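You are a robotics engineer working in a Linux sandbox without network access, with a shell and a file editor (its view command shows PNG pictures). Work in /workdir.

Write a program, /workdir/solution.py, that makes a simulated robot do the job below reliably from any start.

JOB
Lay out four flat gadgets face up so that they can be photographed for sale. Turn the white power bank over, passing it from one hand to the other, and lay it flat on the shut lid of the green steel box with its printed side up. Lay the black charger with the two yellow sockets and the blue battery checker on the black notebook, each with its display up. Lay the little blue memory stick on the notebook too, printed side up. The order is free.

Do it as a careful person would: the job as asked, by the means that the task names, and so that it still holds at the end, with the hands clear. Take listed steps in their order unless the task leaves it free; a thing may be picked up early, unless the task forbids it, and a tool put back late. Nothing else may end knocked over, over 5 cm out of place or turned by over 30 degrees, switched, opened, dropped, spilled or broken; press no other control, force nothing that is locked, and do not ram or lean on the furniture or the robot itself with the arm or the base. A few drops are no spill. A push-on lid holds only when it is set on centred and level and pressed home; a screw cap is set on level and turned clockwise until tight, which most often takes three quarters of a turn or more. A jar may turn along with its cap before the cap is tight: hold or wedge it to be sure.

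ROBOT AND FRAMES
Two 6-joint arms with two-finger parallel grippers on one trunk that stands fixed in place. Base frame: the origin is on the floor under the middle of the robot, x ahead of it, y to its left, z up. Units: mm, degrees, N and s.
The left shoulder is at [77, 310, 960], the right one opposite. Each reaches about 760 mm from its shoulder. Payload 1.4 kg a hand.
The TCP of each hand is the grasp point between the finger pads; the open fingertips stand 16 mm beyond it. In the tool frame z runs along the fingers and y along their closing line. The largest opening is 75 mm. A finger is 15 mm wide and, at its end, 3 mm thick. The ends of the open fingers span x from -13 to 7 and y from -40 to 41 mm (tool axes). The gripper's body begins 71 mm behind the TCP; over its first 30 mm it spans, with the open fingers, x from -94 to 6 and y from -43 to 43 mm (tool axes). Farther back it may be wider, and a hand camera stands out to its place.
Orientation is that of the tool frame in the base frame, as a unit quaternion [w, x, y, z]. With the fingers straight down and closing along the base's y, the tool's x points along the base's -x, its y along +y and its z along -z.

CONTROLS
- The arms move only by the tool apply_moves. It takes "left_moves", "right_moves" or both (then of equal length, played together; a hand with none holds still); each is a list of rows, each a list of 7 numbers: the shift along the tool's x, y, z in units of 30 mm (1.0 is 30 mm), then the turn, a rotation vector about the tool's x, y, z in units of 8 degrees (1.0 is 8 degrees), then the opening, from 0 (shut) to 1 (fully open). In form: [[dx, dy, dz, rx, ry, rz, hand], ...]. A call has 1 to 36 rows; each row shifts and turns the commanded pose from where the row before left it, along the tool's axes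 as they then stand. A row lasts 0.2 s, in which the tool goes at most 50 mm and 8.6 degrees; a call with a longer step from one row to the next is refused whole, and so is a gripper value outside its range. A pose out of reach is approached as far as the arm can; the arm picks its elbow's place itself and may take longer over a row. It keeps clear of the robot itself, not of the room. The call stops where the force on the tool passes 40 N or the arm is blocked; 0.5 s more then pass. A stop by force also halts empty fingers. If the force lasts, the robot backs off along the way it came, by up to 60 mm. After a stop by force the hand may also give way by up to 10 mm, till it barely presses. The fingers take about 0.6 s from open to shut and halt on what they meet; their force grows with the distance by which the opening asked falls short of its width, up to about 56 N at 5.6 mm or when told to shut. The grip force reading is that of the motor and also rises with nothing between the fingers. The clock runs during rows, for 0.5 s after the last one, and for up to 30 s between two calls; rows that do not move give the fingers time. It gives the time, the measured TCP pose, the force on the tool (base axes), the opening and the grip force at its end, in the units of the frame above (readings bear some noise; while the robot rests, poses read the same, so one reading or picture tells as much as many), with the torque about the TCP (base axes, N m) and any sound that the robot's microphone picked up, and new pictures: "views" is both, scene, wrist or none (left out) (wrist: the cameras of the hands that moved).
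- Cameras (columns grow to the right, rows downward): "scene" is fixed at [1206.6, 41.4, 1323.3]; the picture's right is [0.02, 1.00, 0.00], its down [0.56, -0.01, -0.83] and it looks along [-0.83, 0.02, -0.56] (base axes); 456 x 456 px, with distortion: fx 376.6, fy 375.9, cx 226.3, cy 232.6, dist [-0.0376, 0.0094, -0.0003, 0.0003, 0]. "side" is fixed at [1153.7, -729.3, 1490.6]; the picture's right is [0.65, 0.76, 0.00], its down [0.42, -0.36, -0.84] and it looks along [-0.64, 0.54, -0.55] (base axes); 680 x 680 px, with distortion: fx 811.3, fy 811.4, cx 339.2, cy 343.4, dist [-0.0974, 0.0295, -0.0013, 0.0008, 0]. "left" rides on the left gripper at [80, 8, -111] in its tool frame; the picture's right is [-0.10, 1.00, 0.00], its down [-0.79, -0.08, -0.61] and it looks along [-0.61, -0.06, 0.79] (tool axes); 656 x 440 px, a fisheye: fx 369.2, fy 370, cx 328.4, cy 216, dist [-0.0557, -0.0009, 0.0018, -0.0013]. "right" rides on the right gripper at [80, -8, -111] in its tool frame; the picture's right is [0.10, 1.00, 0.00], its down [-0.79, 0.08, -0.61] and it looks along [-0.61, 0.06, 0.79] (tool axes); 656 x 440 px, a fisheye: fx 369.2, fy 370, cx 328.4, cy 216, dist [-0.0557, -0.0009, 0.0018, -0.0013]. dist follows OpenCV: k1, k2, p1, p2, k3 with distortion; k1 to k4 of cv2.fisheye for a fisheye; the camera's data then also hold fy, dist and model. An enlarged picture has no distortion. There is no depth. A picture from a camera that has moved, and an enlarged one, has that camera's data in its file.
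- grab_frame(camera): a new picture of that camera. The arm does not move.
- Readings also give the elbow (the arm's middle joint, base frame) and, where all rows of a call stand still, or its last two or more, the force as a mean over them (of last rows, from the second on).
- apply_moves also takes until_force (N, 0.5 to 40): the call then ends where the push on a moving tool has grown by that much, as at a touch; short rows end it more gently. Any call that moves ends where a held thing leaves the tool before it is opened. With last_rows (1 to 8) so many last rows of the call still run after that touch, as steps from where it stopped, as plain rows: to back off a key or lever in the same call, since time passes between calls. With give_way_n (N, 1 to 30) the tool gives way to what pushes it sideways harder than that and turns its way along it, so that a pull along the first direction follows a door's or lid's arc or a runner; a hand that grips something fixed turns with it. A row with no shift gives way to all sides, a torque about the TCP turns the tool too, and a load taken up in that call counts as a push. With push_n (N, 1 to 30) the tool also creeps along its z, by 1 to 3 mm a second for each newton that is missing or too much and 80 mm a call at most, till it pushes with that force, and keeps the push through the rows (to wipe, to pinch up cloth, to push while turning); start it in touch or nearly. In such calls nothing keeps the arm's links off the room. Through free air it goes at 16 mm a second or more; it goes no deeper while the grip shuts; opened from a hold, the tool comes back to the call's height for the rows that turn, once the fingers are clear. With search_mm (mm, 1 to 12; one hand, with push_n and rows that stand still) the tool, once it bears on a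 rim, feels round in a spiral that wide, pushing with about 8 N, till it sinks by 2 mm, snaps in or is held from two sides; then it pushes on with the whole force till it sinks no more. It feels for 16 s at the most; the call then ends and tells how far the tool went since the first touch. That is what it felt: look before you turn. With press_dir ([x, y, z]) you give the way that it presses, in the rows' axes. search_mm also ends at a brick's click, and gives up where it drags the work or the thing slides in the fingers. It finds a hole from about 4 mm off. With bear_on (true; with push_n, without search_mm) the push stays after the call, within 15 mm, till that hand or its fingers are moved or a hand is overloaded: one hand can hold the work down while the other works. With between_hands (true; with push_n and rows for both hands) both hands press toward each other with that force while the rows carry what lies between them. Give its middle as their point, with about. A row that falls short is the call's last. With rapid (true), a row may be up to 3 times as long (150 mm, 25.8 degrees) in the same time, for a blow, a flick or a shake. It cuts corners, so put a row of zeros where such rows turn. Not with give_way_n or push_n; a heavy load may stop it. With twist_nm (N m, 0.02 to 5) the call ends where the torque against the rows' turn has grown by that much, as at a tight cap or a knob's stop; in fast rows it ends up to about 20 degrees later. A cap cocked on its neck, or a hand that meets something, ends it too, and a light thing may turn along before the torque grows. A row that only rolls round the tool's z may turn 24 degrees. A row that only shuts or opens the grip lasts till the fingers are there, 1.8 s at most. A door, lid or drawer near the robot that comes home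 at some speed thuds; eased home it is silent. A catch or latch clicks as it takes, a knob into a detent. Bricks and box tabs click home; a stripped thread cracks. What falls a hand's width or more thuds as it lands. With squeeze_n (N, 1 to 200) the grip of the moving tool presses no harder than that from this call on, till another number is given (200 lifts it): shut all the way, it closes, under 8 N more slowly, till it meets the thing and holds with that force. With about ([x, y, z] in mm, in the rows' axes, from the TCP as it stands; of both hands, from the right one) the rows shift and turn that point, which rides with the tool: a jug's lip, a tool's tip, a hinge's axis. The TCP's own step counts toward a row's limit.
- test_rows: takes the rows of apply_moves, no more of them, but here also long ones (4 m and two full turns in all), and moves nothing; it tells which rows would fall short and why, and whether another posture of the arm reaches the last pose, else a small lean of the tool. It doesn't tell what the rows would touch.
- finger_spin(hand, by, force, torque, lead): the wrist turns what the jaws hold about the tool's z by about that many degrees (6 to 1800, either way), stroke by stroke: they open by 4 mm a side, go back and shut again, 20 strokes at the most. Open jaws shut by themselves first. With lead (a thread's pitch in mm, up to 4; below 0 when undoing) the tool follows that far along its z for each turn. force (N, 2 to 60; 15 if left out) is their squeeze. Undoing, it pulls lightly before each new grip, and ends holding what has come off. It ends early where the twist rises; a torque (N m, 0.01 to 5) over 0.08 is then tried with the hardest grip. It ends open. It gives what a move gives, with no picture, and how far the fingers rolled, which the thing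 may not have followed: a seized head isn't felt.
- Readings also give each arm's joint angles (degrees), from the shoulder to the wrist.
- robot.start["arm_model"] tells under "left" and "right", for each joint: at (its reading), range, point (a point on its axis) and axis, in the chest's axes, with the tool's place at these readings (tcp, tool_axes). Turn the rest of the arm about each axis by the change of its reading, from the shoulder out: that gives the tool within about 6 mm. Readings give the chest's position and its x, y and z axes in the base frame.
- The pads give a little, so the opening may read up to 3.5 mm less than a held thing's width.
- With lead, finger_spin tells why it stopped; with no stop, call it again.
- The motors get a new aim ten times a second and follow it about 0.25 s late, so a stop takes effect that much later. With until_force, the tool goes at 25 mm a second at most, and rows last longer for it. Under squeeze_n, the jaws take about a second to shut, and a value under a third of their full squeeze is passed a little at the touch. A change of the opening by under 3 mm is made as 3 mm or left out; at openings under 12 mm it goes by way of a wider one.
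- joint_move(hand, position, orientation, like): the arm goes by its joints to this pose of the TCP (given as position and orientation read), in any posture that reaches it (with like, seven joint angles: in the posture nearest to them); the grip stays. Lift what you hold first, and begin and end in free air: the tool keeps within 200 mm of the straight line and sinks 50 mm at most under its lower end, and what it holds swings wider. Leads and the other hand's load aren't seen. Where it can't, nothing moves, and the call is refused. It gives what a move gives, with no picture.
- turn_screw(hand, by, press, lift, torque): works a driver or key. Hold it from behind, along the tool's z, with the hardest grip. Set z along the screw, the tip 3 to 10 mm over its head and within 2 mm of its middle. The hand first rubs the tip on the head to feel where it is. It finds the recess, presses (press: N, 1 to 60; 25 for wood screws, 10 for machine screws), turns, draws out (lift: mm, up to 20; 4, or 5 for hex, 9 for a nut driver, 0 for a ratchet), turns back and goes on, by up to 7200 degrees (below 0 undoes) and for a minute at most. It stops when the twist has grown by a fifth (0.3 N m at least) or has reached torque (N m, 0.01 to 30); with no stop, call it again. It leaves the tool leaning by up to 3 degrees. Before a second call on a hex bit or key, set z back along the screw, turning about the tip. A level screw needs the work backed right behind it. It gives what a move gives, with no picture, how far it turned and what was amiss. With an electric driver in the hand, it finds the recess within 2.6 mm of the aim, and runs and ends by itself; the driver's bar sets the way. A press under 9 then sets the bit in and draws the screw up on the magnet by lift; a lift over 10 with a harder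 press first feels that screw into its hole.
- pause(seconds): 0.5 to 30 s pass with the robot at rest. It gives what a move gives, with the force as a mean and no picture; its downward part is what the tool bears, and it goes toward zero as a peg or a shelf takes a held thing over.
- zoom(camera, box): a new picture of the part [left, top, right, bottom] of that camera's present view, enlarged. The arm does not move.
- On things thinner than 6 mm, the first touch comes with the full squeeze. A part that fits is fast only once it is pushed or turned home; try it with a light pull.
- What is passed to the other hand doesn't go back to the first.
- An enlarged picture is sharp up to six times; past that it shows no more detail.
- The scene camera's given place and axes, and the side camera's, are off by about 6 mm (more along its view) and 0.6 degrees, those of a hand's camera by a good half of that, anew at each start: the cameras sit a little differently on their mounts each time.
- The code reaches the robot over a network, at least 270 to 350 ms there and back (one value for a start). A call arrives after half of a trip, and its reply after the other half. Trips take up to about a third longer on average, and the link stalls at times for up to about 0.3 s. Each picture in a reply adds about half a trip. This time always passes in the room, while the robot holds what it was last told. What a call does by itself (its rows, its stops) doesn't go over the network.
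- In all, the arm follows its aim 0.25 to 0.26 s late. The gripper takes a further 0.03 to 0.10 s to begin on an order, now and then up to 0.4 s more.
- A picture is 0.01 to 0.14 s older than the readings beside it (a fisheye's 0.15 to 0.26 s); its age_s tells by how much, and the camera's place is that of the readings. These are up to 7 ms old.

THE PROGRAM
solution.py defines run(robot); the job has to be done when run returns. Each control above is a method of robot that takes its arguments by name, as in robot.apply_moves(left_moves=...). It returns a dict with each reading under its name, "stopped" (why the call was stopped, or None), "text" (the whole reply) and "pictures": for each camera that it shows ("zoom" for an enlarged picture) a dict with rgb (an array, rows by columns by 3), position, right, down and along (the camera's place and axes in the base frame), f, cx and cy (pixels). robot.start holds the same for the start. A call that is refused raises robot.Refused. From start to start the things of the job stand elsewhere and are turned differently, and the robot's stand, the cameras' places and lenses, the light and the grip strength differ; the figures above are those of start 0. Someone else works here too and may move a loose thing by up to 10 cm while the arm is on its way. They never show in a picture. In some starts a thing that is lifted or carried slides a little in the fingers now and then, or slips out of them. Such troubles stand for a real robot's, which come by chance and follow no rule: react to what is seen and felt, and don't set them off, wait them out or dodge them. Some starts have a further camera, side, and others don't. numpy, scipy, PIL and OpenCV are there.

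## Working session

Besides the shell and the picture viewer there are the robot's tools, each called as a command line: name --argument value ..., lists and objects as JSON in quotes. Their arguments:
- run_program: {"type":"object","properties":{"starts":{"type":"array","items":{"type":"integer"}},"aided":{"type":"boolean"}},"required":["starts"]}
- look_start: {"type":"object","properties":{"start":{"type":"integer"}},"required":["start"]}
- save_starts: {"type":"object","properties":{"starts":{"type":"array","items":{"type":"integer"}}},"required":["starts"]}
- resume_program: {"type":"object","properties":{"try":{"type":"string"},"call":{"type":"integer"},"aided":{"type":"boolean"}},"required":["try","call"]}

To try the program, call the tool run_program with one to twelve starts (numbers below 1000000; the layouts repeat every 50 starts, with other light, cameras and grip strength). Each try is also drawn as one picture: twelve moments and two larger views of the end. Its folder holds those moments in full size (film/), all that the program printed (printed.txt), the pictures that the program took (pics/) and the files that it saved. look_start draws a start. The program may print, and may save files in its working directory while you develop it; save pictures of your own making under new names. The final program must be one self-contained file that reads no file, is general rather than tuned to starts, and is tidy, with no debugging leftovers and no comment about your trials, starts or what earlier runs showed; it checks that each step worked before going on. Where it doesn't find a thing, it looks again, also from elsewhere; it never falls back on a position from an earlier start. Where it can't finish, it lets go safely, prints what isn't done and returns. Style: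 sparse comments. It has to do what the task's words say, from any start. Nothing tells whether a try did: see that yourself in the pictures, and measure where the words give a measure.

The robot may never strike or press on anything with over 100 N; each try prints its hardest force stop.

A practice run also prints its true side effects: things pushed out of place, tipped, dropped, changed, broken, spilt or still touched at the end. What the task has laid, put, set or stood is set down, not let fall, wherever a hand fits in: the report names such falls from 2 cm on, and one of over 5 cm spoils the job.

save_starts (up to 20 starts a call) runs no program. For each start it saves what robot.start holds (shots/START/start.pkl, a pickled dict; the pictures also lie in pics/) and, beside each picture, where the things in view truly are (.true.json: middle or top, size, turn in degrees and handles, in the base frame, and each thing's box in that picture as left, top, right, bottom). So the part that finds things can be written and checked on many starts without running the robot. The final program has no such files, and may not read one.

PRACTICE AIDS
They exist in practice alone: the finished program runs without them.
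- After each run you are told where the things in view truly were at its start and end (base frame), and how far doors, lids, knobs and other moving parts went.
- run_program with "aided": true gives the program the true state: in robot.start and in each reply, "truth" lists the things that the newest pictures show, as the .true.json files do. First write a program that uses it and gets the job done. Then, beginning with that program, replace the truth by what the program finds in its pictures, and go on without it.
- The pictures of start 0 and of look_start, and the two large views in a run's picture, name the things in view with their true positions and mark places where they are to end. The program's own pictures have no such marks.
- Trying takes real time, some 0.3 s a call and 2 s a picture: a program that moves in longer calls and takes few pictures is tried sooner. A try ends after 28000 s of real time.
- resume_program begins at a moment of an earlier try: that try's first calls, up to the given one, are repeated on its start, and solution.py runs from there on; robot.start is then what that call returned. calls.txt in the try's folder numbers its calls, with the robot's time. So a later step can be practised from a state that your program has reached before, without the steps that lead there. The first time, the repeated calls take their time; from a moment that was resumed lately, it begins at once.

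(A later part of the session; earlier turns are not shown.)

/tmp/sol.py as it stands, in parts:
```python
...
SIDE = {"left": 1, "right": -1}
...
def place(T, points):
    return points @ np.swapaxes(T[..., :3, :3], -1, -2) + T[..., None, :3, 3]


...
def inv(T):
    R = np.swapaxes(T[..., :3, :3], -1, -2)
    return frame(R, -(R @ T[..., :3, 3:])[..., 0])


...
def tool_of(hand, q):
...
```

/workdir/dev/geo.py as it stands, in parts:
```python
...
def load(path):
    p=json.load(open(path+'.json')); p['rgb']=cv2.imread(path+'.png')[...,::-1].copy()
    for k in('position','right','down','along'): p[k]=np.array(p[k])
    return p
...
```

```bash
cd /workdir && ls runs | tail -20 && cat dev/lib.py && python3 - <<'E'
import pickle,glob,numpy as np
np.set_printoptions(precision=2,suppress=True,linewidth=200)
r=pickle.load(open(sorted(glob.glob('runs/011*/rec.pkl'))[0],'rb'))
for x in r[:110]:
    print(x['n'],x['hand'][0],x['q'].round(0),(x['cmd']-x['q']),x['drag'].round(1),x['load'] and x['load'][0][:7],round(x['w']),x['stack'][-3:],x['rows'])
E
```

```text
006_start0
006_start3
006_start5
007_start10
007_start13
007_start3
008_start0
009_start0
010_start11
010_start12
010_start15
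010_start26
010_start3
010_start5
011_start51
011_start58
011_start63
011_start67
011_start73
011_start76
import glob,json,pickle,time,sys,os
src=''.join(open(f).read() for f in sorted(glob.glob('/workdir/src/[a-y]_*.py')))
open('/tmp/sol.py','w').write(src); sys.path.insert(0,'/tmp')
from sol import *
import sol
from geo import truth,start,load,save
np.set_printoptions(precision=2,suppress=True,linewidth=220)
SS=[0,3,5,10,11,12,13,15,17,20,26,27]
NAMES={CHARGER:'black dual charger',CHECKER:'blue battery checker',STICK:'usb stick',BANK:'power bank',NOTEBOOK:'notebook',BOX:'green steel battery box'}
def truepose(th,k):
    t=th[NAMES[k]]; return flat(*t['centre'],t['yaw']+(90 if k in(BANK,NOTEBOOK) else 0))@frame(p={STICK:(-6,0,0),NOTEBOOK:(0,-3.5,0),BOX:(0,7,0)}.get(k,(0,0,0)))
def survey(s):
    f=f'/tmp/sv{s}.pkl'
    if not os.path.exists(f):
        t=[load(f[:-4]) for f in sorted(glob.glob(f'/workdir/runs/005_start{s}/pics/*_zoom.png'))]; p=stitch(t); pickle.dump((p,level_camera(p,camera_of(t[0]))),open(f,'wb'))
    return pickle.load(open(f,'rb'))
def draw(im,view,k,T,col=(255,0,0)):
    rim,_=outline(k,T,view.eye,4)
    for u in view.pixels(rim): cv2.circle(im,(int(round(u[0])),int(round(u[1]))),0,col,-1)
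    u=view.pixels(place(T,np.array([[0,0,k.size[2]/2],[k.size[0]/2,0,k.size[2]/2]]))).round().astype(int); cv2.line(im,tuple(u[0].tolist()),tuple(u[1].tolist()),col,1)
def g3(a): return np.repeat((np.clip(a,0,1)*255).astype(np.uint8)[...,None],3,2)
def regsurvey(s):
    p,cam=survey(s); v=View(p,cam,WORK_LOW-[60,0],WORK_HIGH,1); G=truepose(truth(s),BANK); T=max(candidates(v,v.seen,BANK),key=lambda c:c[1])[0]
    cam=shifted(cam,np.r_[(G-T)[:2,3],0]); return p,cam
def sheet(ims,n):
    ims=ims+[ims[0]*0]*(-len(ims)%n); return np.vstack([np.hstack(ims[i:i+n]) for i in range(0,len(ims),n)])
1 l [ -0. -22. 122.  72.   0.  -0.] [ 0.28 -0.36  0.79 -0.17 -0.43  0.6 ] [ 1. -1.  1.  1. -1.  1.] None 75 ['park', 'travel', 'follow'] 7
3 r [  1. -22. 122.  72.  -0.   0.] [-0.69 -0.27  0.44 -0.02  0.45 -0.43] [-1. -1.  1.  1.  1. -1.] None 75 ['park', 'travel', 'follow'] 8
11 l [-48.  45.  86.  26. -11.  28.] [-0.32  0.73 -0.64  0.34 -0.38  0.49] [-1.  1. -1.  1. -1.  1.] None 34 ['approach', 'travel', 'follow'] 15
13 l [-49.  54.  80.  23. -12.  25.] [-0.29  0.88 -0.54 -0.54 -0.08 -0.54] [-1.  1. -1. -1. -1. -1.] None 34 ['go', 'line', 'follow'] 7
15 l [-49.  55.  80.  20. -12.  25.] [-0.18  1.04 -0.07  0.02  0.27 -0.16] [-1.   1.   1.  -1.   0.5 -1. ] None 34 ['pick', 'line', 'follow'] 6
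16 l [-49.  56.  80.  19. -12.  25.] [-0.2   0.82  0.16 -0.11  0.31 -0.18] [-1.   1.   1.  -1.   0.5 -1. ] None 34 ['pick', 'line', 'follow'] 3
17 l [-49.  56.  80.  19. -11.  25.] [-0.15  0.75  0.31 -0.23  0.07 -0.19] [-1.   1.   1.  -1.   0.5 -1. ] None 17 ['carry', 'pick', 'set_width'] 3
18 l [-49.  54.  79.  23. -12.  25.] [-0.19 -1.06 -0.13 -0.12  0.2  -0.31] [-1.  -1.  -1.   1.   0.5 -1. ] memory  17 ['go', 'line', 'follow'] 6
19 l [-26.  84.  14.  56.   6.  -9.] [ 0.28  0.51  0.09 -0.01  0.29 -0.45] [ 1.   1.  -1.   0.6  1.  -1. ] memory  17 ['lay', 'travel', 'follow'] 15
22 l [-26.  86.  14.  54.   6.  -9.] [ 0.18  0.48  0.09 -0.89  0.1  -0.04] [ 1.  1. -1. -1.  1. -1.] memory  17 ['go', 'line', 'follow'] 5
23 l [-26.  87.  14.  53.   6.  -9.] [ 0.18 -0.05  0.02 -0.34 -0.27  0.31] [ 1.   1.  -1.  -1.  -0.2  0.2] memory  17 ['trim', 'line', 'follow'] 3
24 l [-26.  85.  14.  54.   6.  -9.] [ 0.11  0.1   0.06 -0.12 -0.19  0.13] [ 1.  -1.  -1.   1.  -0.9  1. ] memory  17 ['trim', 'line', 'follow'] 3
25 l [-26.  84.  20.  50.   6.  -9.] [ 0.13  3.24 -5.96  2.84  0.18 -0.3 ] [ 0.6  1.  -1.   0.3  0.6 -0.9] memory  17 ['trim', 'line', 'follow'] 3
26 l [-26.  82.  23.  49.   6.  -9.] [ 0.16  3.9  -7.73  4.07  0.33 -0.26] [ 0.9 -1.  -1.   1.   0.9 -1. ] memory  17 ['trim', 'line', 'follow'] 3
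27 l [-26.  84.  21.  49.   6.  -9.] [ 0.18  4.83 -5.87  2.68  0.25 -0.06] [ 1.   1.  -1.  -1.   1.  -0.8] memory  17 ['touch_down', 'line', 'follow'] 5
28 l [-26.  84.  20.  49.   6.  -9.] [ 0.23  4.54 -5.04  2.16  0.24 -0.14] [ 1.   1.  -1.  -1.   1.  -0.8] memory  26 ['lay', 'let_go', 'set_width'] 3
29 l [-26.  83.  14.  57.   6. -10.] [ 0.14 -0.52  0.09 -0.23  0.03  0.14] [ 0.9 -1.  -1.   1.   1.  -1. ] None 26 ['let_go', 'line', 'follow'] 7
30 l [ -5. -18. 120.  71.   2.  -4.] [ 0.92 -0.27  0.09  0.17 -0.5   1.07] [ 1. -1.  1.  1. -1.  1.] None 75 ['park', 'travel', 'follow'] 16
38 r [ 48.  37. 102.  32.  33. -69.] [ 0.3   0.64 -0.41  0.    0.26 -0.18] [ 1.  1. -1.  1.  1. -1.] None 66 ['approach', 'travel', 'follow'] 21
40 l [ -5. -18. 120.  71.   2.  -4.] [ 0.79 -0.19  0.02  0.17 -0.49  1.06] [ 1. -1.  1.  1. -1.  1.] None 75 ['run', 'recover', 'set_width'] 3
41 l [ -5. -18. 113.  77.   2.  -4.] [-0.03  0.55 -0.73  0.22 -0.23  0.09] [ 1.  1. -1.  1. -1.  1.] None 75 ['recover', 'line', 'follow'] 5
42 r [ 48.  37. 102.  32.  33. -69.] [ 0.27  0.71 -0.45  0.21  0.21 -0.18] [ 1.  1. -1.  1.  1. -1.] None 75 ['run', 'recover', 'set_width'] 3
43 r [ 48.  34.  99.  38.  33. -70.] [ 0.18 -1.07 -0.23 -0.12  0.18  0.13] [ 1. -1. -1.  1.  1. -1.] None 75 ['recover', 'line', 'follow'] 5
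44 r [ -0. -21. 123.  72.   1.   0.] [-0.02 -0.29 -0.49  0.32 -0.31  0.32] [-1. -1. -1.  1. -1.  1.] None 75 ['park', 'travel', 'follow'] 21
52 r [ 40.  33. 108.  36.  34. -82.] [ 0.27  0.76 -0.8   0.47  0.54 -0.34] [ 1.  1. -1.  1.  1. -1.] None 66 ['approach', 'travel', 'follow'] 22
54 r [ 39.  39. 106.  32.  36. -84.] [-0.17  0.76 -0.24 -0.53  0.42  0.01] [-1.  1. -1. -1.  1. -1.] None 66 ['go', 'line', 'follow'] 5
56 r [ 39.  42. 107.  28.  36. -83.] [-0.35  0.67  0.17 -0.28  0.36  0.11] [-1.  1.  1. -1.  1.  1.] None 66 ['pick', 'line', 'follow'] 7
57 r [ 39.  42. 107.  28.  36. -83.] [-0.35  0.73  0.07  0.04  0.43 -0.25] [-1.  1.  1. -1.  1.  1.] None 52 ['carry', 'pick', 'set_width'] 3
58 r [ 39.  40. 107.  32.  36. -83.] [-0.13 -0.96 -0.51  0.11  0.27  0.21] [-1.  -1.  -1.   1.   1.   0.9] checker 52 ['go', 'line', 'follow'] 6
59 r [ 23.  77.  29.  53.  28. -46.] [-0.25  0.17  1.11 -1.22 -0.16  0.46] [-1.  1. -1.  1. -1.  1.] checker 52 ['lay', 'travel', 'follow'] 15
62 r [ 23.  76.  36.  47.  28. -46.] [-0.26  1.81 -2.55  0.74  0.58  0.07] [-1.   1.   1.  -1.   0.9  1. ] checker 52 ['go', 'line', 'follow'] 5
63 r [ 23.  78.  31.  49.  28. -46.] [-0.28  0.41 -0.1  -0.52  0.56 -0.1 ] [-1.  1. -1.  1.  1.  0.] checker 52 ['trim', 'line', 'follow'] 3
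64 r [ 23.  78.  32.  47.  28. -46.] [-0.21  1.    0.21 -1.05  0.32 -0.15] [-1.   1.   1.  -1.   1.  -0.1] checker 52 ['touch_down', 'line', 'follow'] 5
65 r [ 23.  78.  33.  47.  28. -46.] [-0.32  1.24 -0.04 -1.01  0.47 -0.15] [-1.   1.   1.  -1.   1.  -0.1] checker 60 ['lay', 'let_go', 'set_width'] 3
66 r [ 23.  76.  29.  54.  28. -46.] [-0.12 -0.74 -0.89  0.48  0.12  0.01] [-1.  -1.  -1.   1.   1.  -0.1] None 60 ['let_go', 'line', 'follow'] 8
67 r [ -2. -20. 121.  71.   2.  -1.] [-0.14 -0.29  0.2   0.59 -0.48 -0.1 ] [-1.  -1.   1.   1.  -1.   0.9] None 74 ['park', 'travel', 'follow'] 16
75 r [-21.   6. 157.  -8.  40. -51.] [-0.07  0.35  0.26 -0.19  0.52 -0.  ] [-1.  1.  1. -1.  1. -1.] None 74 ['approach', 'travel', 'follow'] 13
77 l [ -5. -18. 113.  78.   2.  -4.] [-0.15  0.34 -0.31  0.13 -0.11 -0.03] [ 1.  1. -1.  1. -1.  1.] None 75 ['run', 'recover', 'set_width'] 3
78 l [ -5. -17. 106.  84.   2.  -4.] [ 0.23  0.6  -0.88  0.38 -0.28  0.23] [ 1.  1. -1.  1. -1.  1.] None 75 ['recover', 'line', 'follow'] 5
79 r [-21.   6. 157.  -8.  40. -52.] [-0.    0.28  0.26 -0.24  0.4   0.08] [-1.  1.  1. -1.  1. -1.] None 74 ['run', 'recover', 'set_width'] 3
80 r [-21.  -3. 154.   3.  40. -52.] [-0.07 -0.53 -0.44  0.5   0.22 -0.14] [-0.9 -1.  -1.   1.   0.9 -0.9] None 74 ['recover', 'line', 'follow'] 5
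81 r [ -1. -20. 122.  71.   1.  -1.] [-0.25 -0.09 -0.68  0.51 -0.06 -0.22] [ 1. -1. -1.  1. -1.  1.] None 74 ['park', 'travel', 'follow'] 12
82 l [ -5. -17. 119.  71.   2.  -4.] [ 0.23  0.27  0.21 -0.28  0.11  0.14] [ 1.  -0.2  1.  -1.   0.4  1. ] None 75 ['park', 'travel', 'follow'] 4
90 r [-20.   5. 157.  -7.  40. -51.] [-0.55  1.35 -0.   -0.71  0.7  -0.63] [-1.  1.  1. -1.  1. -1.] None 74 ['approach', 'travel', 'follow'] 13
92 l [ -5. -17. 119.  71.   2.  -3.] [ 0.2   0.19  0.19 -0.29  0.12  0.11] [ 1.  -0.2  1.  -1.   0.4  1. ] None 75 ['run', 'recover', 'set_width'] 3
93 l [ -4. -17. 112.  78.   2.  -3.] [-0.14  0.43 -0.7   0.22  0.16  0.09] [ 1.   1.  -1.   1.   0.4  1. ] None 75 ['recover', 'line', 'follow'] 5
94 r [-20.   5. 157.  -7.  40. -51.] [-0.45  1.28 -0.02 -0.7   0.58 -0.65] [-1.  1.  1. -1.  1. -1.] None 74 ['run', 'recover', 'set_width'] 3
95 r [-21.  -4. 155.   4.  40. -51.] [ 0.04 -0.21 -0.65  0.35  0.02 -0.06] [-0.9 -1.  -1.   1.   0.9 -0.9] None 74 ['recover', 'line', 'follow'] 5
96 r [ -2. -20. 122.  72.   1.  -2.] [ 0.41  0.16 -0.54  0.11 -0.26  0.54] [ 1. -1. -1.  1. -1.  1.] None 74 ['park', 'travel', 'follow'] 12
103 r [-20.   5. 157.  -8.  40. -51.] [-0.58  0.97 -0.36  0.44  0.59 -0.69] [-1.  1.  1. -1.  1. -1.] None 74 ['approach', 'travel', 'follow'] 13
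105 l [ -5. -17. 112.  78.   2.  -3.] [-0.06  0.4  -0.54  0.2   0.14  0.17] [ 1.   1.  -1.   1.   0.4  1. ] None 75 ['run', 'recover', 'set_width'] 3
106 l [ -5. -16. 105.  84.   2.  -3.] [ 0.25  0.72 -0.86  0.16 -0.03  0.12] [ 1.   1.  -1.   1.   0.2  1. ] None 75 ['recover', 'line', 'follow'] 5
107 r [-20.   5. 157.  -8.  40. -51.] [-0.54  0.76 -0.22  0.1   0.7  -0.63] [-1.  1.  1. -1.  1. -1.] None 74 ['run', 'recover', 'set_width'] 3
108 r [-20.  -4. 155.   3.  40. -51.] [-0.25  0.13 -0.9   0.7   0.22 -0.31] [-0.9 -1.  -1.   1.   0.9 -0.9] None 74 ['recover', 'line', 'follow'] 5
109 r [ -2. -20. 122.  71.   1.  -1.] [ 0.03  0.2  -0.77  0.31 -0.23  0.28] [ 1. -1. -1.  1. -1.  1.] None 74 ['park', 'travel', 'follow'] 12
110 l [ -5. -17. 119.  71.   2.  -3.] [-0.25 -0.52  0.55 -0.38  0.24 -0.51] [-0.2 -0.9  1.  -1.   0.5 -1. ] None 75 ['park', 'travel', 'follow'] 4
117 r [-21.   5. 157.  -8.  40. -51.] [-0.03  0.76 -0.21 -0.11  0.52 -0.09] [-1.  1.  1. -1.  1. -1.] None 74 ['approach', 'travel', 'follow'] 13
119 l [ -5. -17. 119.  71.   2.  -4.] [-0.13 -0.48  0.43 -0.3   0.22 -0.4 ] [-0.2 -0.9  1.  -1.   0.5 -1. ] None 75 ['run', 'recover', 'set_width'] 3
120 l [ -5. -16. 112.  77.   2.  -4.] [-0.06  0.36 -0.66  0.23  0.16 -0.12] [-0.1  1.  -1.   1.   0.5 -1. ] None 75 ['recover', 'line', 'follow'] 5
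121 r [-21.   5. 157.  -8.  40. -51.] [-0.06  0.75 -0.26 -0.08  0.6  -0.2 ] [-1.  1.  1. -1.  1. -1.] None 74 ['run', 'recover', 'set_width'] 3
122 r [-21.  -3. 155.   3.  40. -51.] [-0.09 -0.32 -0.57  0.37  0.01  0.08] [-0.9 -1.  -1.   1.   0.9 -0.9] None 74 ['recover', 'line', 'follow'] 5
123 r [ -2. -20. 122.  71.   1.  -1.] [ 0.28  0.08 -0.66  0.19 -0.24  0.3 ] [ 1. -1. -1.  1. -1.  1.] None 74 ['park', 'travel', 'follow'] 12
130 r [-21.   5. 157.  -7.  40. -51.] [-0.11  0.42  0.32 -0.61  0.28  0.05] [-1.  1.  1. -1.  1. -1.] None 74 ['approach', 'travel', 'follow'] 13
132 l [ -5. -16. 112.  77.   2.  -4.] [-0.01  0.32 -0.48  0.21  0.15 -0.07] [-0.1  1.  -1.   1.   0.5 -1. ] None 75 ['run', 'recover', 'set_width'] 3
133 l [ -5. -15. 104.  84.   2.  -4.] [-0.1   0.75 -0.84  0.46  0.09 -0.15] [-0.1  1.  -1.   1.   0.3 -0.8] None 75 ['recover', 'line', 'follow'] 5
134 r [-21.   5. 157.  -7.  40. -51.] [-0.05  0.46  0.13 -0.32  0.22 -0.08] [-1.  1.  1. -1.  1. -1.] None 74 ['run', 'recover', 'set_width'] 3
135 r [-21.  -3. 155.   4.  40. -51.] [ 0.07 -0.07 -0.82  0.1   0.25 -0.16] [-0.9 -1.  -1.   1.   0.9 -0.9] None 74 ['recover', 'line', 'follow'] 5
136 r [ -2. -20. 122.  71.   1.  -1.] [ 0.06  0.29 -0.83  0.27 -0.23  0.31] [ 1. -1. -1.  1. -1.  1.] None 74 ['park', 'travel', 'follow'] 13
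137 l [ -5. -17. 119.  71.   2.  -4.] [-0.21  0.04  0.33 -0.57  0.33 -0.16] [-1. -1.  1. -1.  1. -1.] None 75 ['park', 'travel', 'follow'] 4
144 r [-21.   5. 157.  -7.  40. -52.] [ 0.21  0.54  0.18 -0.39  0.23  0.16] [-1.  1.  1. -1.  1. -1.] None 74 ['approach', 'travel', 'follow'] 13
146 l [ -5. -17. 119.  71.   2.  -4.] [-0.08  0.1   0.24 -0.55  0.2  -0.03] [-1. -1.  1. -1.  1. -1.] None 75 ['run', 'recover', 'set_width'] 3
147 l [ -5. -16. 112.  78.   2.  -4.] [-0.07  0.29 -0.52  0.05  0.19 -0.16] [-1.  1. -1.  1.  1. -1.] None 75 ['recover', 'line', 'follow'] 5
148 r [-21.   5. 157.  -7.  40. -52.] [ 0.3   0.45  0.23 -0.55  0.09  0.41] [-1.  1.  1. -1.  1. -1.] None 74 ['run', 'recover', 'set_width'] 3
149 r [-21.  -3. 155.   3.  40. -52.] [-0.24 -0.13 -0.73  0.65  0.39 -0.48] [-0.9 -1.  -1.   1.   0.9 -0.9] None 74 ['recover', 'line', 'follow'] 5
150 r [ -2. -20. 122.  71.   1.  -1.] [ 0.04  0.11 -0.72  0.34 -0.21  0.06] [ 1. -1. -1.  1. -1.  1.] None 74 ['park', 'travel', 'follow'] 12
151 l [ -5. -17. 119.  71.   2.  -4.] [-0.07 -0.12  0.25 -0.2  -0.09  0.17] [-0.3 -1.   1.  -1.  -0.1  0.7] None 75 ['park', 'travel', 'follow'] 3
158 r [-21.   5. 157.  -8.  40. -51.] [ 0.01  0.9  -0.26 -0.1   0.33 -0.21] [-1.  1.  1. -1.  1. -1.] None 74 ['approach', 'travel', 'follow'] 13
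160 l [ -5. -17. 119.  71.   2.  -4.] [-0.09 -0.05  0.16 -0.18 -0.09  0.14] [-0.3 -1.   1.  -1.  -0.1  0.7] None 75 ['run', 'recover', 'set_width'] 3
161 l [ -5. -16. 112.  77.   2.  -4.] [ 0.1   0.33 -0.71  0.19 -0.1   0.09] [-0.3  1.  -1.   1.  -0.1  0.8] None 75 ['recover', 'line', 'follow'] 5
162 r [-21.   5. 157.  -8.  40. -51.] [ 0.06  0.64 -0.26 -0.08  0.31 -0.11] [-1.  1.  1. -1.  1. -1.] None 74 ['run', 'recover', 'set_width'] 3
163 r [-21.  -4. 155.   4.  40. -52.] [ 0.37 -0.04 -0.63 -0.23  0.06  0.15] [-0.9 -1.  -1.   1.   0.9 -0.9] None 74 ['recover', 'line', 'follow'] 5
164 r [ -2. -20. 122.  71.   1.  -2.] [ 0.38  0.15 -0.79  0.26 -0.26  0.51] [ 1. -1. -1.  1. -1.  1.] None 74 ['park', 'travel', 'follow'] 13
171 r [-21.   5. 157.  -7.  40. -51.] [-0.04  0.52  0.18 -0.58  0.31 -0.03] [-1.  1.  1. -1.  1. -1.] None 74 ['approach', 'travel', 'follow'] 13
173 l [ -5. -16. 112.  77.   2.  -4.] [ 0.21  0.31 -0.51  0.12 -0.12  0.2 ] [-0.3  1.  -1.   1.  -0.1  0.8] None 75 ['run', 'recover', 'set_width'] 3
174 l [ -5. -15. 104.  84.   2.  -4.] [ 0.01  0.31 -0.45  0.16 -0.04  0.25] [-0.2  1.  -1.   1.  -0.2  0.9] None 75 ['recover', 'line', 'follow'] 5
175 r [-21.   5. 157.  -7.  40. -51.] [-0.01  0.54  0.11 -0.56  0.29  0.01] [-1.  1.  1. -1.  1. -1.] None 74 ['run', 'recover', 'set_width'] 3
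176 r [-21.  -3. 155.   4.  40. -52.] [ 0.26  0.08 -0.58 -0.3   0.07  0.05] [-0.9 -1.  -1.   1.   0.9 -0.9] None 74 ['recover', 'line', 'follow'] 5
177 r [ -2. -20. 122.  72.   1.  -1.] [ 0.28  0.3  -0.61  0.04 -0.13  0.3 ] [ 1. -1. -1.  1. -1.  1.] None 74 ['park', 'travel', 'follow'] 13
178 l [ -5. -17. 119.  71.   2.  -4.] [ 0.14 -0.17  0.41 -0.33 -0.36  0.27] [ 1. -1.  1. -1. -1.  1.] None 75 ['park', 'travel', 'follow'] 4
185 r [-21.   5. 157.  -7.  40. -52.] [ 0.2   0.94 -0.05 -0.44  0.18  0.09] [-1.  1.  1. -1.  1. -1.] None 74 ['approach', 'travel', 'follow'] 13
187 l [ -5. -17. 119.  71.   2.  -4.] [ 0.17 -0.08  0.2  -0.33 -0.35  0.2 ] [ 1. -1.  1. -1. -1.  1.] None 75 ['run', 'recover', 'set_width'] 3
188 l [ -5. -16. 112.  78.   2.  -4.] [ 0.11  0.28 -0.58  0.13 -0.12  0.24] [ 1.  1. -1.  1. -1.  1.] None 75 ['recover', 'line', 'follow'] 5
189 r [-21.   5. 157.  -7.  40. -52.] [ 0.29  0.86 -0.   -0.6   0.04  0.34] [-1.  1.  1. -1.  1. -1.] None 74 ['run', 'recover', 'set_width'] 3
190 r [-21.  -4. 155.   4.  40. -52.] [-0.   -0.02 -0.79  0.4   0.21 -0.33] [-0.9 -1.  -1.   1.   0.9 -0.9] None 74 ['recover', 'line', 'follow'] 5
191 r [ -2. -20. 122.  71.   1.  -1.] [ 0.32  0.26 -0.8   0.15 -0.24  0.33] [ 1. -1. -1.  1. -1.  1.] None 74 ['park', 'travel', 'follow'] 13
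198 r [-21.   4. 157.  -7.  40. -51.] [-0.25  1.45 -0.12 -0.98  0.49 -0.28] [-1.  1.  1. -1.  1. -1.] None 74 ['approach', 'travel', 'follow'] 13
200 l [ -5. -16. 112.  78.   2.  -4.] [ 0.02  0.31 -0.43  0.08 -0.    0.15] [ 1.  1. -1.  1. -1.  1.] None 75 ['run', 'recover', 'set_width'] 3
201 l [ -5. -15. 104.  84.   2.  -4.] [ 0.15  0.05 -0.31  0.04 -0.48  0.26] [ 1.  1. -1.  1. -1.  1.] None 75 ['recover', 'line', 'follow'] 5
202 r [-21.   5. 157.  -7.  40. -51.] [-0.13  1.35 -0.08 -1.11  0.29  0.02] [-1.  1.  1. -1.  1. -1.] None 74 ['run', 'recover', 'set_width'] 3
203 r [-21.  -4. 155.   4.  40. -51.] [-0.04  0.07 -1.05  0.7   0.22 -0.46] [-0.9 -1.  -1.   1.   0.9 -0.9] None 74 ['recover', 'line', 'follow'] 5
204 r [ -2. -20. 121.  72.   1.  -2.] [ 0.29  0.21 -0.35 -0.03 -0.49  0.52] [ 1. -1. -1.  1. -1.  1.] None 74 ['park', 'travel', 'follow'] 13
205 l [ -5. -17. 119.  71.   2.  -4.] [ 0.14 -0.02  0.17 -0.24  0.02  0.17] [ 0.1 -1.   1.  -1.  -0.   0.5] None 75 ['park', 'travel', 'follow'] 4
212 r [-21.   4. 157.  -7.  40. -51.] [ 0.05  1.55 -0.16 -0.94  0.58 -0.  ] [-1.  1.  1. -1.  1. -1.] None 74 ['approach', 'travel', 'follow'] 13
214 l [ -5. -17. 119.  71.   2.  -4.] [ 0.1   0.06  0.05 -0.19  0.14  0.02] [ 0.1 -1.   1.  -1.  -0.   0.5] None 75 ['run', 'recover', 'set_width'] 3
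215 l [ -5. -17. 112.  77.   2.  -4.] [ 0.01  0.39 -0.76  0.53 -0.    0.13] [ 0.1  1.  -1.   1.  -0.1  0.6] None 75 ['recover', 'line', 'follow'] 5
216 r [-21.   4. 157.  -7.  40. -51.] [-0.04  1.55 -0.27 -0.69  0.63 -0.24] [-1.  1.  1. -1.  1. -1.] None 74 ['run', 'recover', 'set_width'] 3
217 r [-21.  -4. 155.   4.  40. -52.] [ 0.15 -0.06 -0.58 -0.28  0.04  0.16] [-0.9 -1.  -1.   1.   0.9 -0.9] None 74 ['recover', 'line', 'follow'] 5
```

```bash
cd /workdir/dev && cat > r1.py <<'E'
from lib import *
R=[]
for f in sorted(glob.glob('/workdir/runs/01[1-9]*/rec.pkl')):
    for x in pickle.load(open(f,'rb')):
        x['run']=f.split('/')[-2]; R.append(x)
def free(x):
    s=x['stack']
    return s[-1]=='follow' and not({'touch_down','slide','let_go'}&set(s[-4:])) and s[-3]!='pick' and x['q'][2]>30
def lever(hand,q,c):
    # mm per degree of drop of point c (tool axes)
    T=tool_of(hand,q); p=place(T,c[None])[0]
    return np.array([(place(tool_of(hand,q+0.01*e),c[None])[0]-p)[2]/0.01 for e in np.eye(6)])
F=[x for x in R if free(x)]
print(len(F))
for run in sorted({x['run'] for x in F}):
  for hand in SIDE:
    X=[x for x in F if x['run']==run and x['hand']==hand and x['load'] is None]
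    if len(X)<10: continue
    d=np.array([x['drag'] for x in X]); e=np.array([x['cmd']-x['q'] for x in X])
    out=[]
    for j in range(6):
        A=np.c_[d[:,j],np.ones(len(d))]; c=np.linalg.lstsq(A,e[:,j],rcond=None)[0]; out.append([*c,np.std(e[:,j]-A@c)])
    out=np.array(out); print(run,hand,len(X),'fr',out[:,0],'c',out[:,1],'sd',out[:,2])
FR=np.array([.15,.6,.3,.3,.33,.28])
for name in ('memory stick','checker','charger','power bank'):
    X=[x for x in F if x['load'] and x['load'][0]==name]
    L=np.array([lever(x['hand'],x['q'],inv(x['load'][1])[:3,3]) for x in X]); e=np.array([x['cmd']-x['q'] for x in X]); d=np.array([x['drag'] for x in X])
    out=[]
    for j in range(1,6):
        A=np.c_[d[:,j],L[:,j]]; c=np.linalg.lstsq(A,e[:,j],rcond=None)[0]; out.append([c[0],c[1],np.std(e[:,j]-A@c),np.abs(L[:,j]).mean()])
    print(name,len(X)); print(np.array(out).T.round(3))
E
python3 r1.py
```

```text
315
011_start51 left 22 fr [0.22 0.34 0.5  0.29 0.31 0.3 ] c [-0.    0.14 -0.15 -0.08 -0.01  0.01] sd [0.19 0.21 0.18 0.16 0.1  0.22]
011_start51 right 39 fr [0.14 0.45 0.34 0.33 0.3  0.21] c [ 0.06  0.4  -0.3  -0.1   0.03  0.05] sd [0.22 0.32 0.21 0.32 0.16 0.24]
011_start58 right 31 fr [0.2  0.34 0.37 0.32 0.24 0.18] c [ 0.06 -0.01 -0.13  0.08  0.05  0.18] sd [0.24 0.26 0.35 0.27 0.13 0.3 ]
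011_start63 right 18 fr [0.22 0.42 0.21 0.37 0.33 0.31] c [-0.09  0.15  0.03 -0.09  0.05 -0.07] sd [0.17 0.28 0.31 0.17 0.17 0.15]
011_start67 left 13 fr [0.26 0.43 0.27 0.28 0.26 0.25] c [ 0.18 -0.06  0.01  0.07  0.01  0.08] sd [0.25 0.27 0.28 0.32 0.2  0.25]
011_start67 right 24 fr [0.28 0.57 0.49 0.23 0.2  0.26] c [ 0.1   0.08  0.01 -0.19  0.05  0.09] sd [0.19 0.31 0.31 0.36 0.18 0.32]
011_start73 right 17 fr [0.21 0.48 0.26 0.15 0.26 0.2 ] c [ 0.09  0.21 -0.06  0.05 -0.02  0.07] sd [0.33 0.23 0.31 0.28 0.15 0.32]
011_start76 left 12 fr [0.44 0.44 0.27 0.48 0.3  0.55] c [ 0.29  0.18  0.12 -0.26 -0.14  0.22] sd [0.13 0.2  0.2  0.34 0.27 0.15]
011_start76 right 28 fr [0.16 0.71 0.47 0.11 0.4  0.2 ] c [-0.01  0.49  0.19 -0.52  0.07  0.1 ] sd [0.21 0.52 0.96 0.59 0.19 0.34]
memory stick 13
[[ 0.81  0.33  0.27  0.12  0.23]
 [ 0.03 -0.01  0.17  0.06 -0.76]
 [ 0.39  0.47  0.41  0.11  0.1 ]
 [ 8.49  4.67  0.73  0.17  0.02]]
checker 41
[[0.99 0.14 0.24 0.24 0.23]
 [0.04 0.05 0.19 0.26 0.27]
 [0.33 0.61 0.39 0.12 0.14]
 [9.24 5.26 1.34 0.31 0.04]]
charger 13
[[ 0.98  0.09 -0.    0.45  0.19]
 [ 0.06  0.14  0.5   0.59  0.7 ]
 [ 0.18  0.57  0.45  0.17  0.09]
 [ 7.82  4.37  1.01  0.7   0.04]]
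power bank 27
[[0.83 0.38 0.29 0.39 0.33]
 [0.1  0.04 1.06 0.55 1.99]
 [0.38 0.32 0.42 0.27 0.2 ]
 [7.12 4.42 1.04 0.37 0.07]]
```

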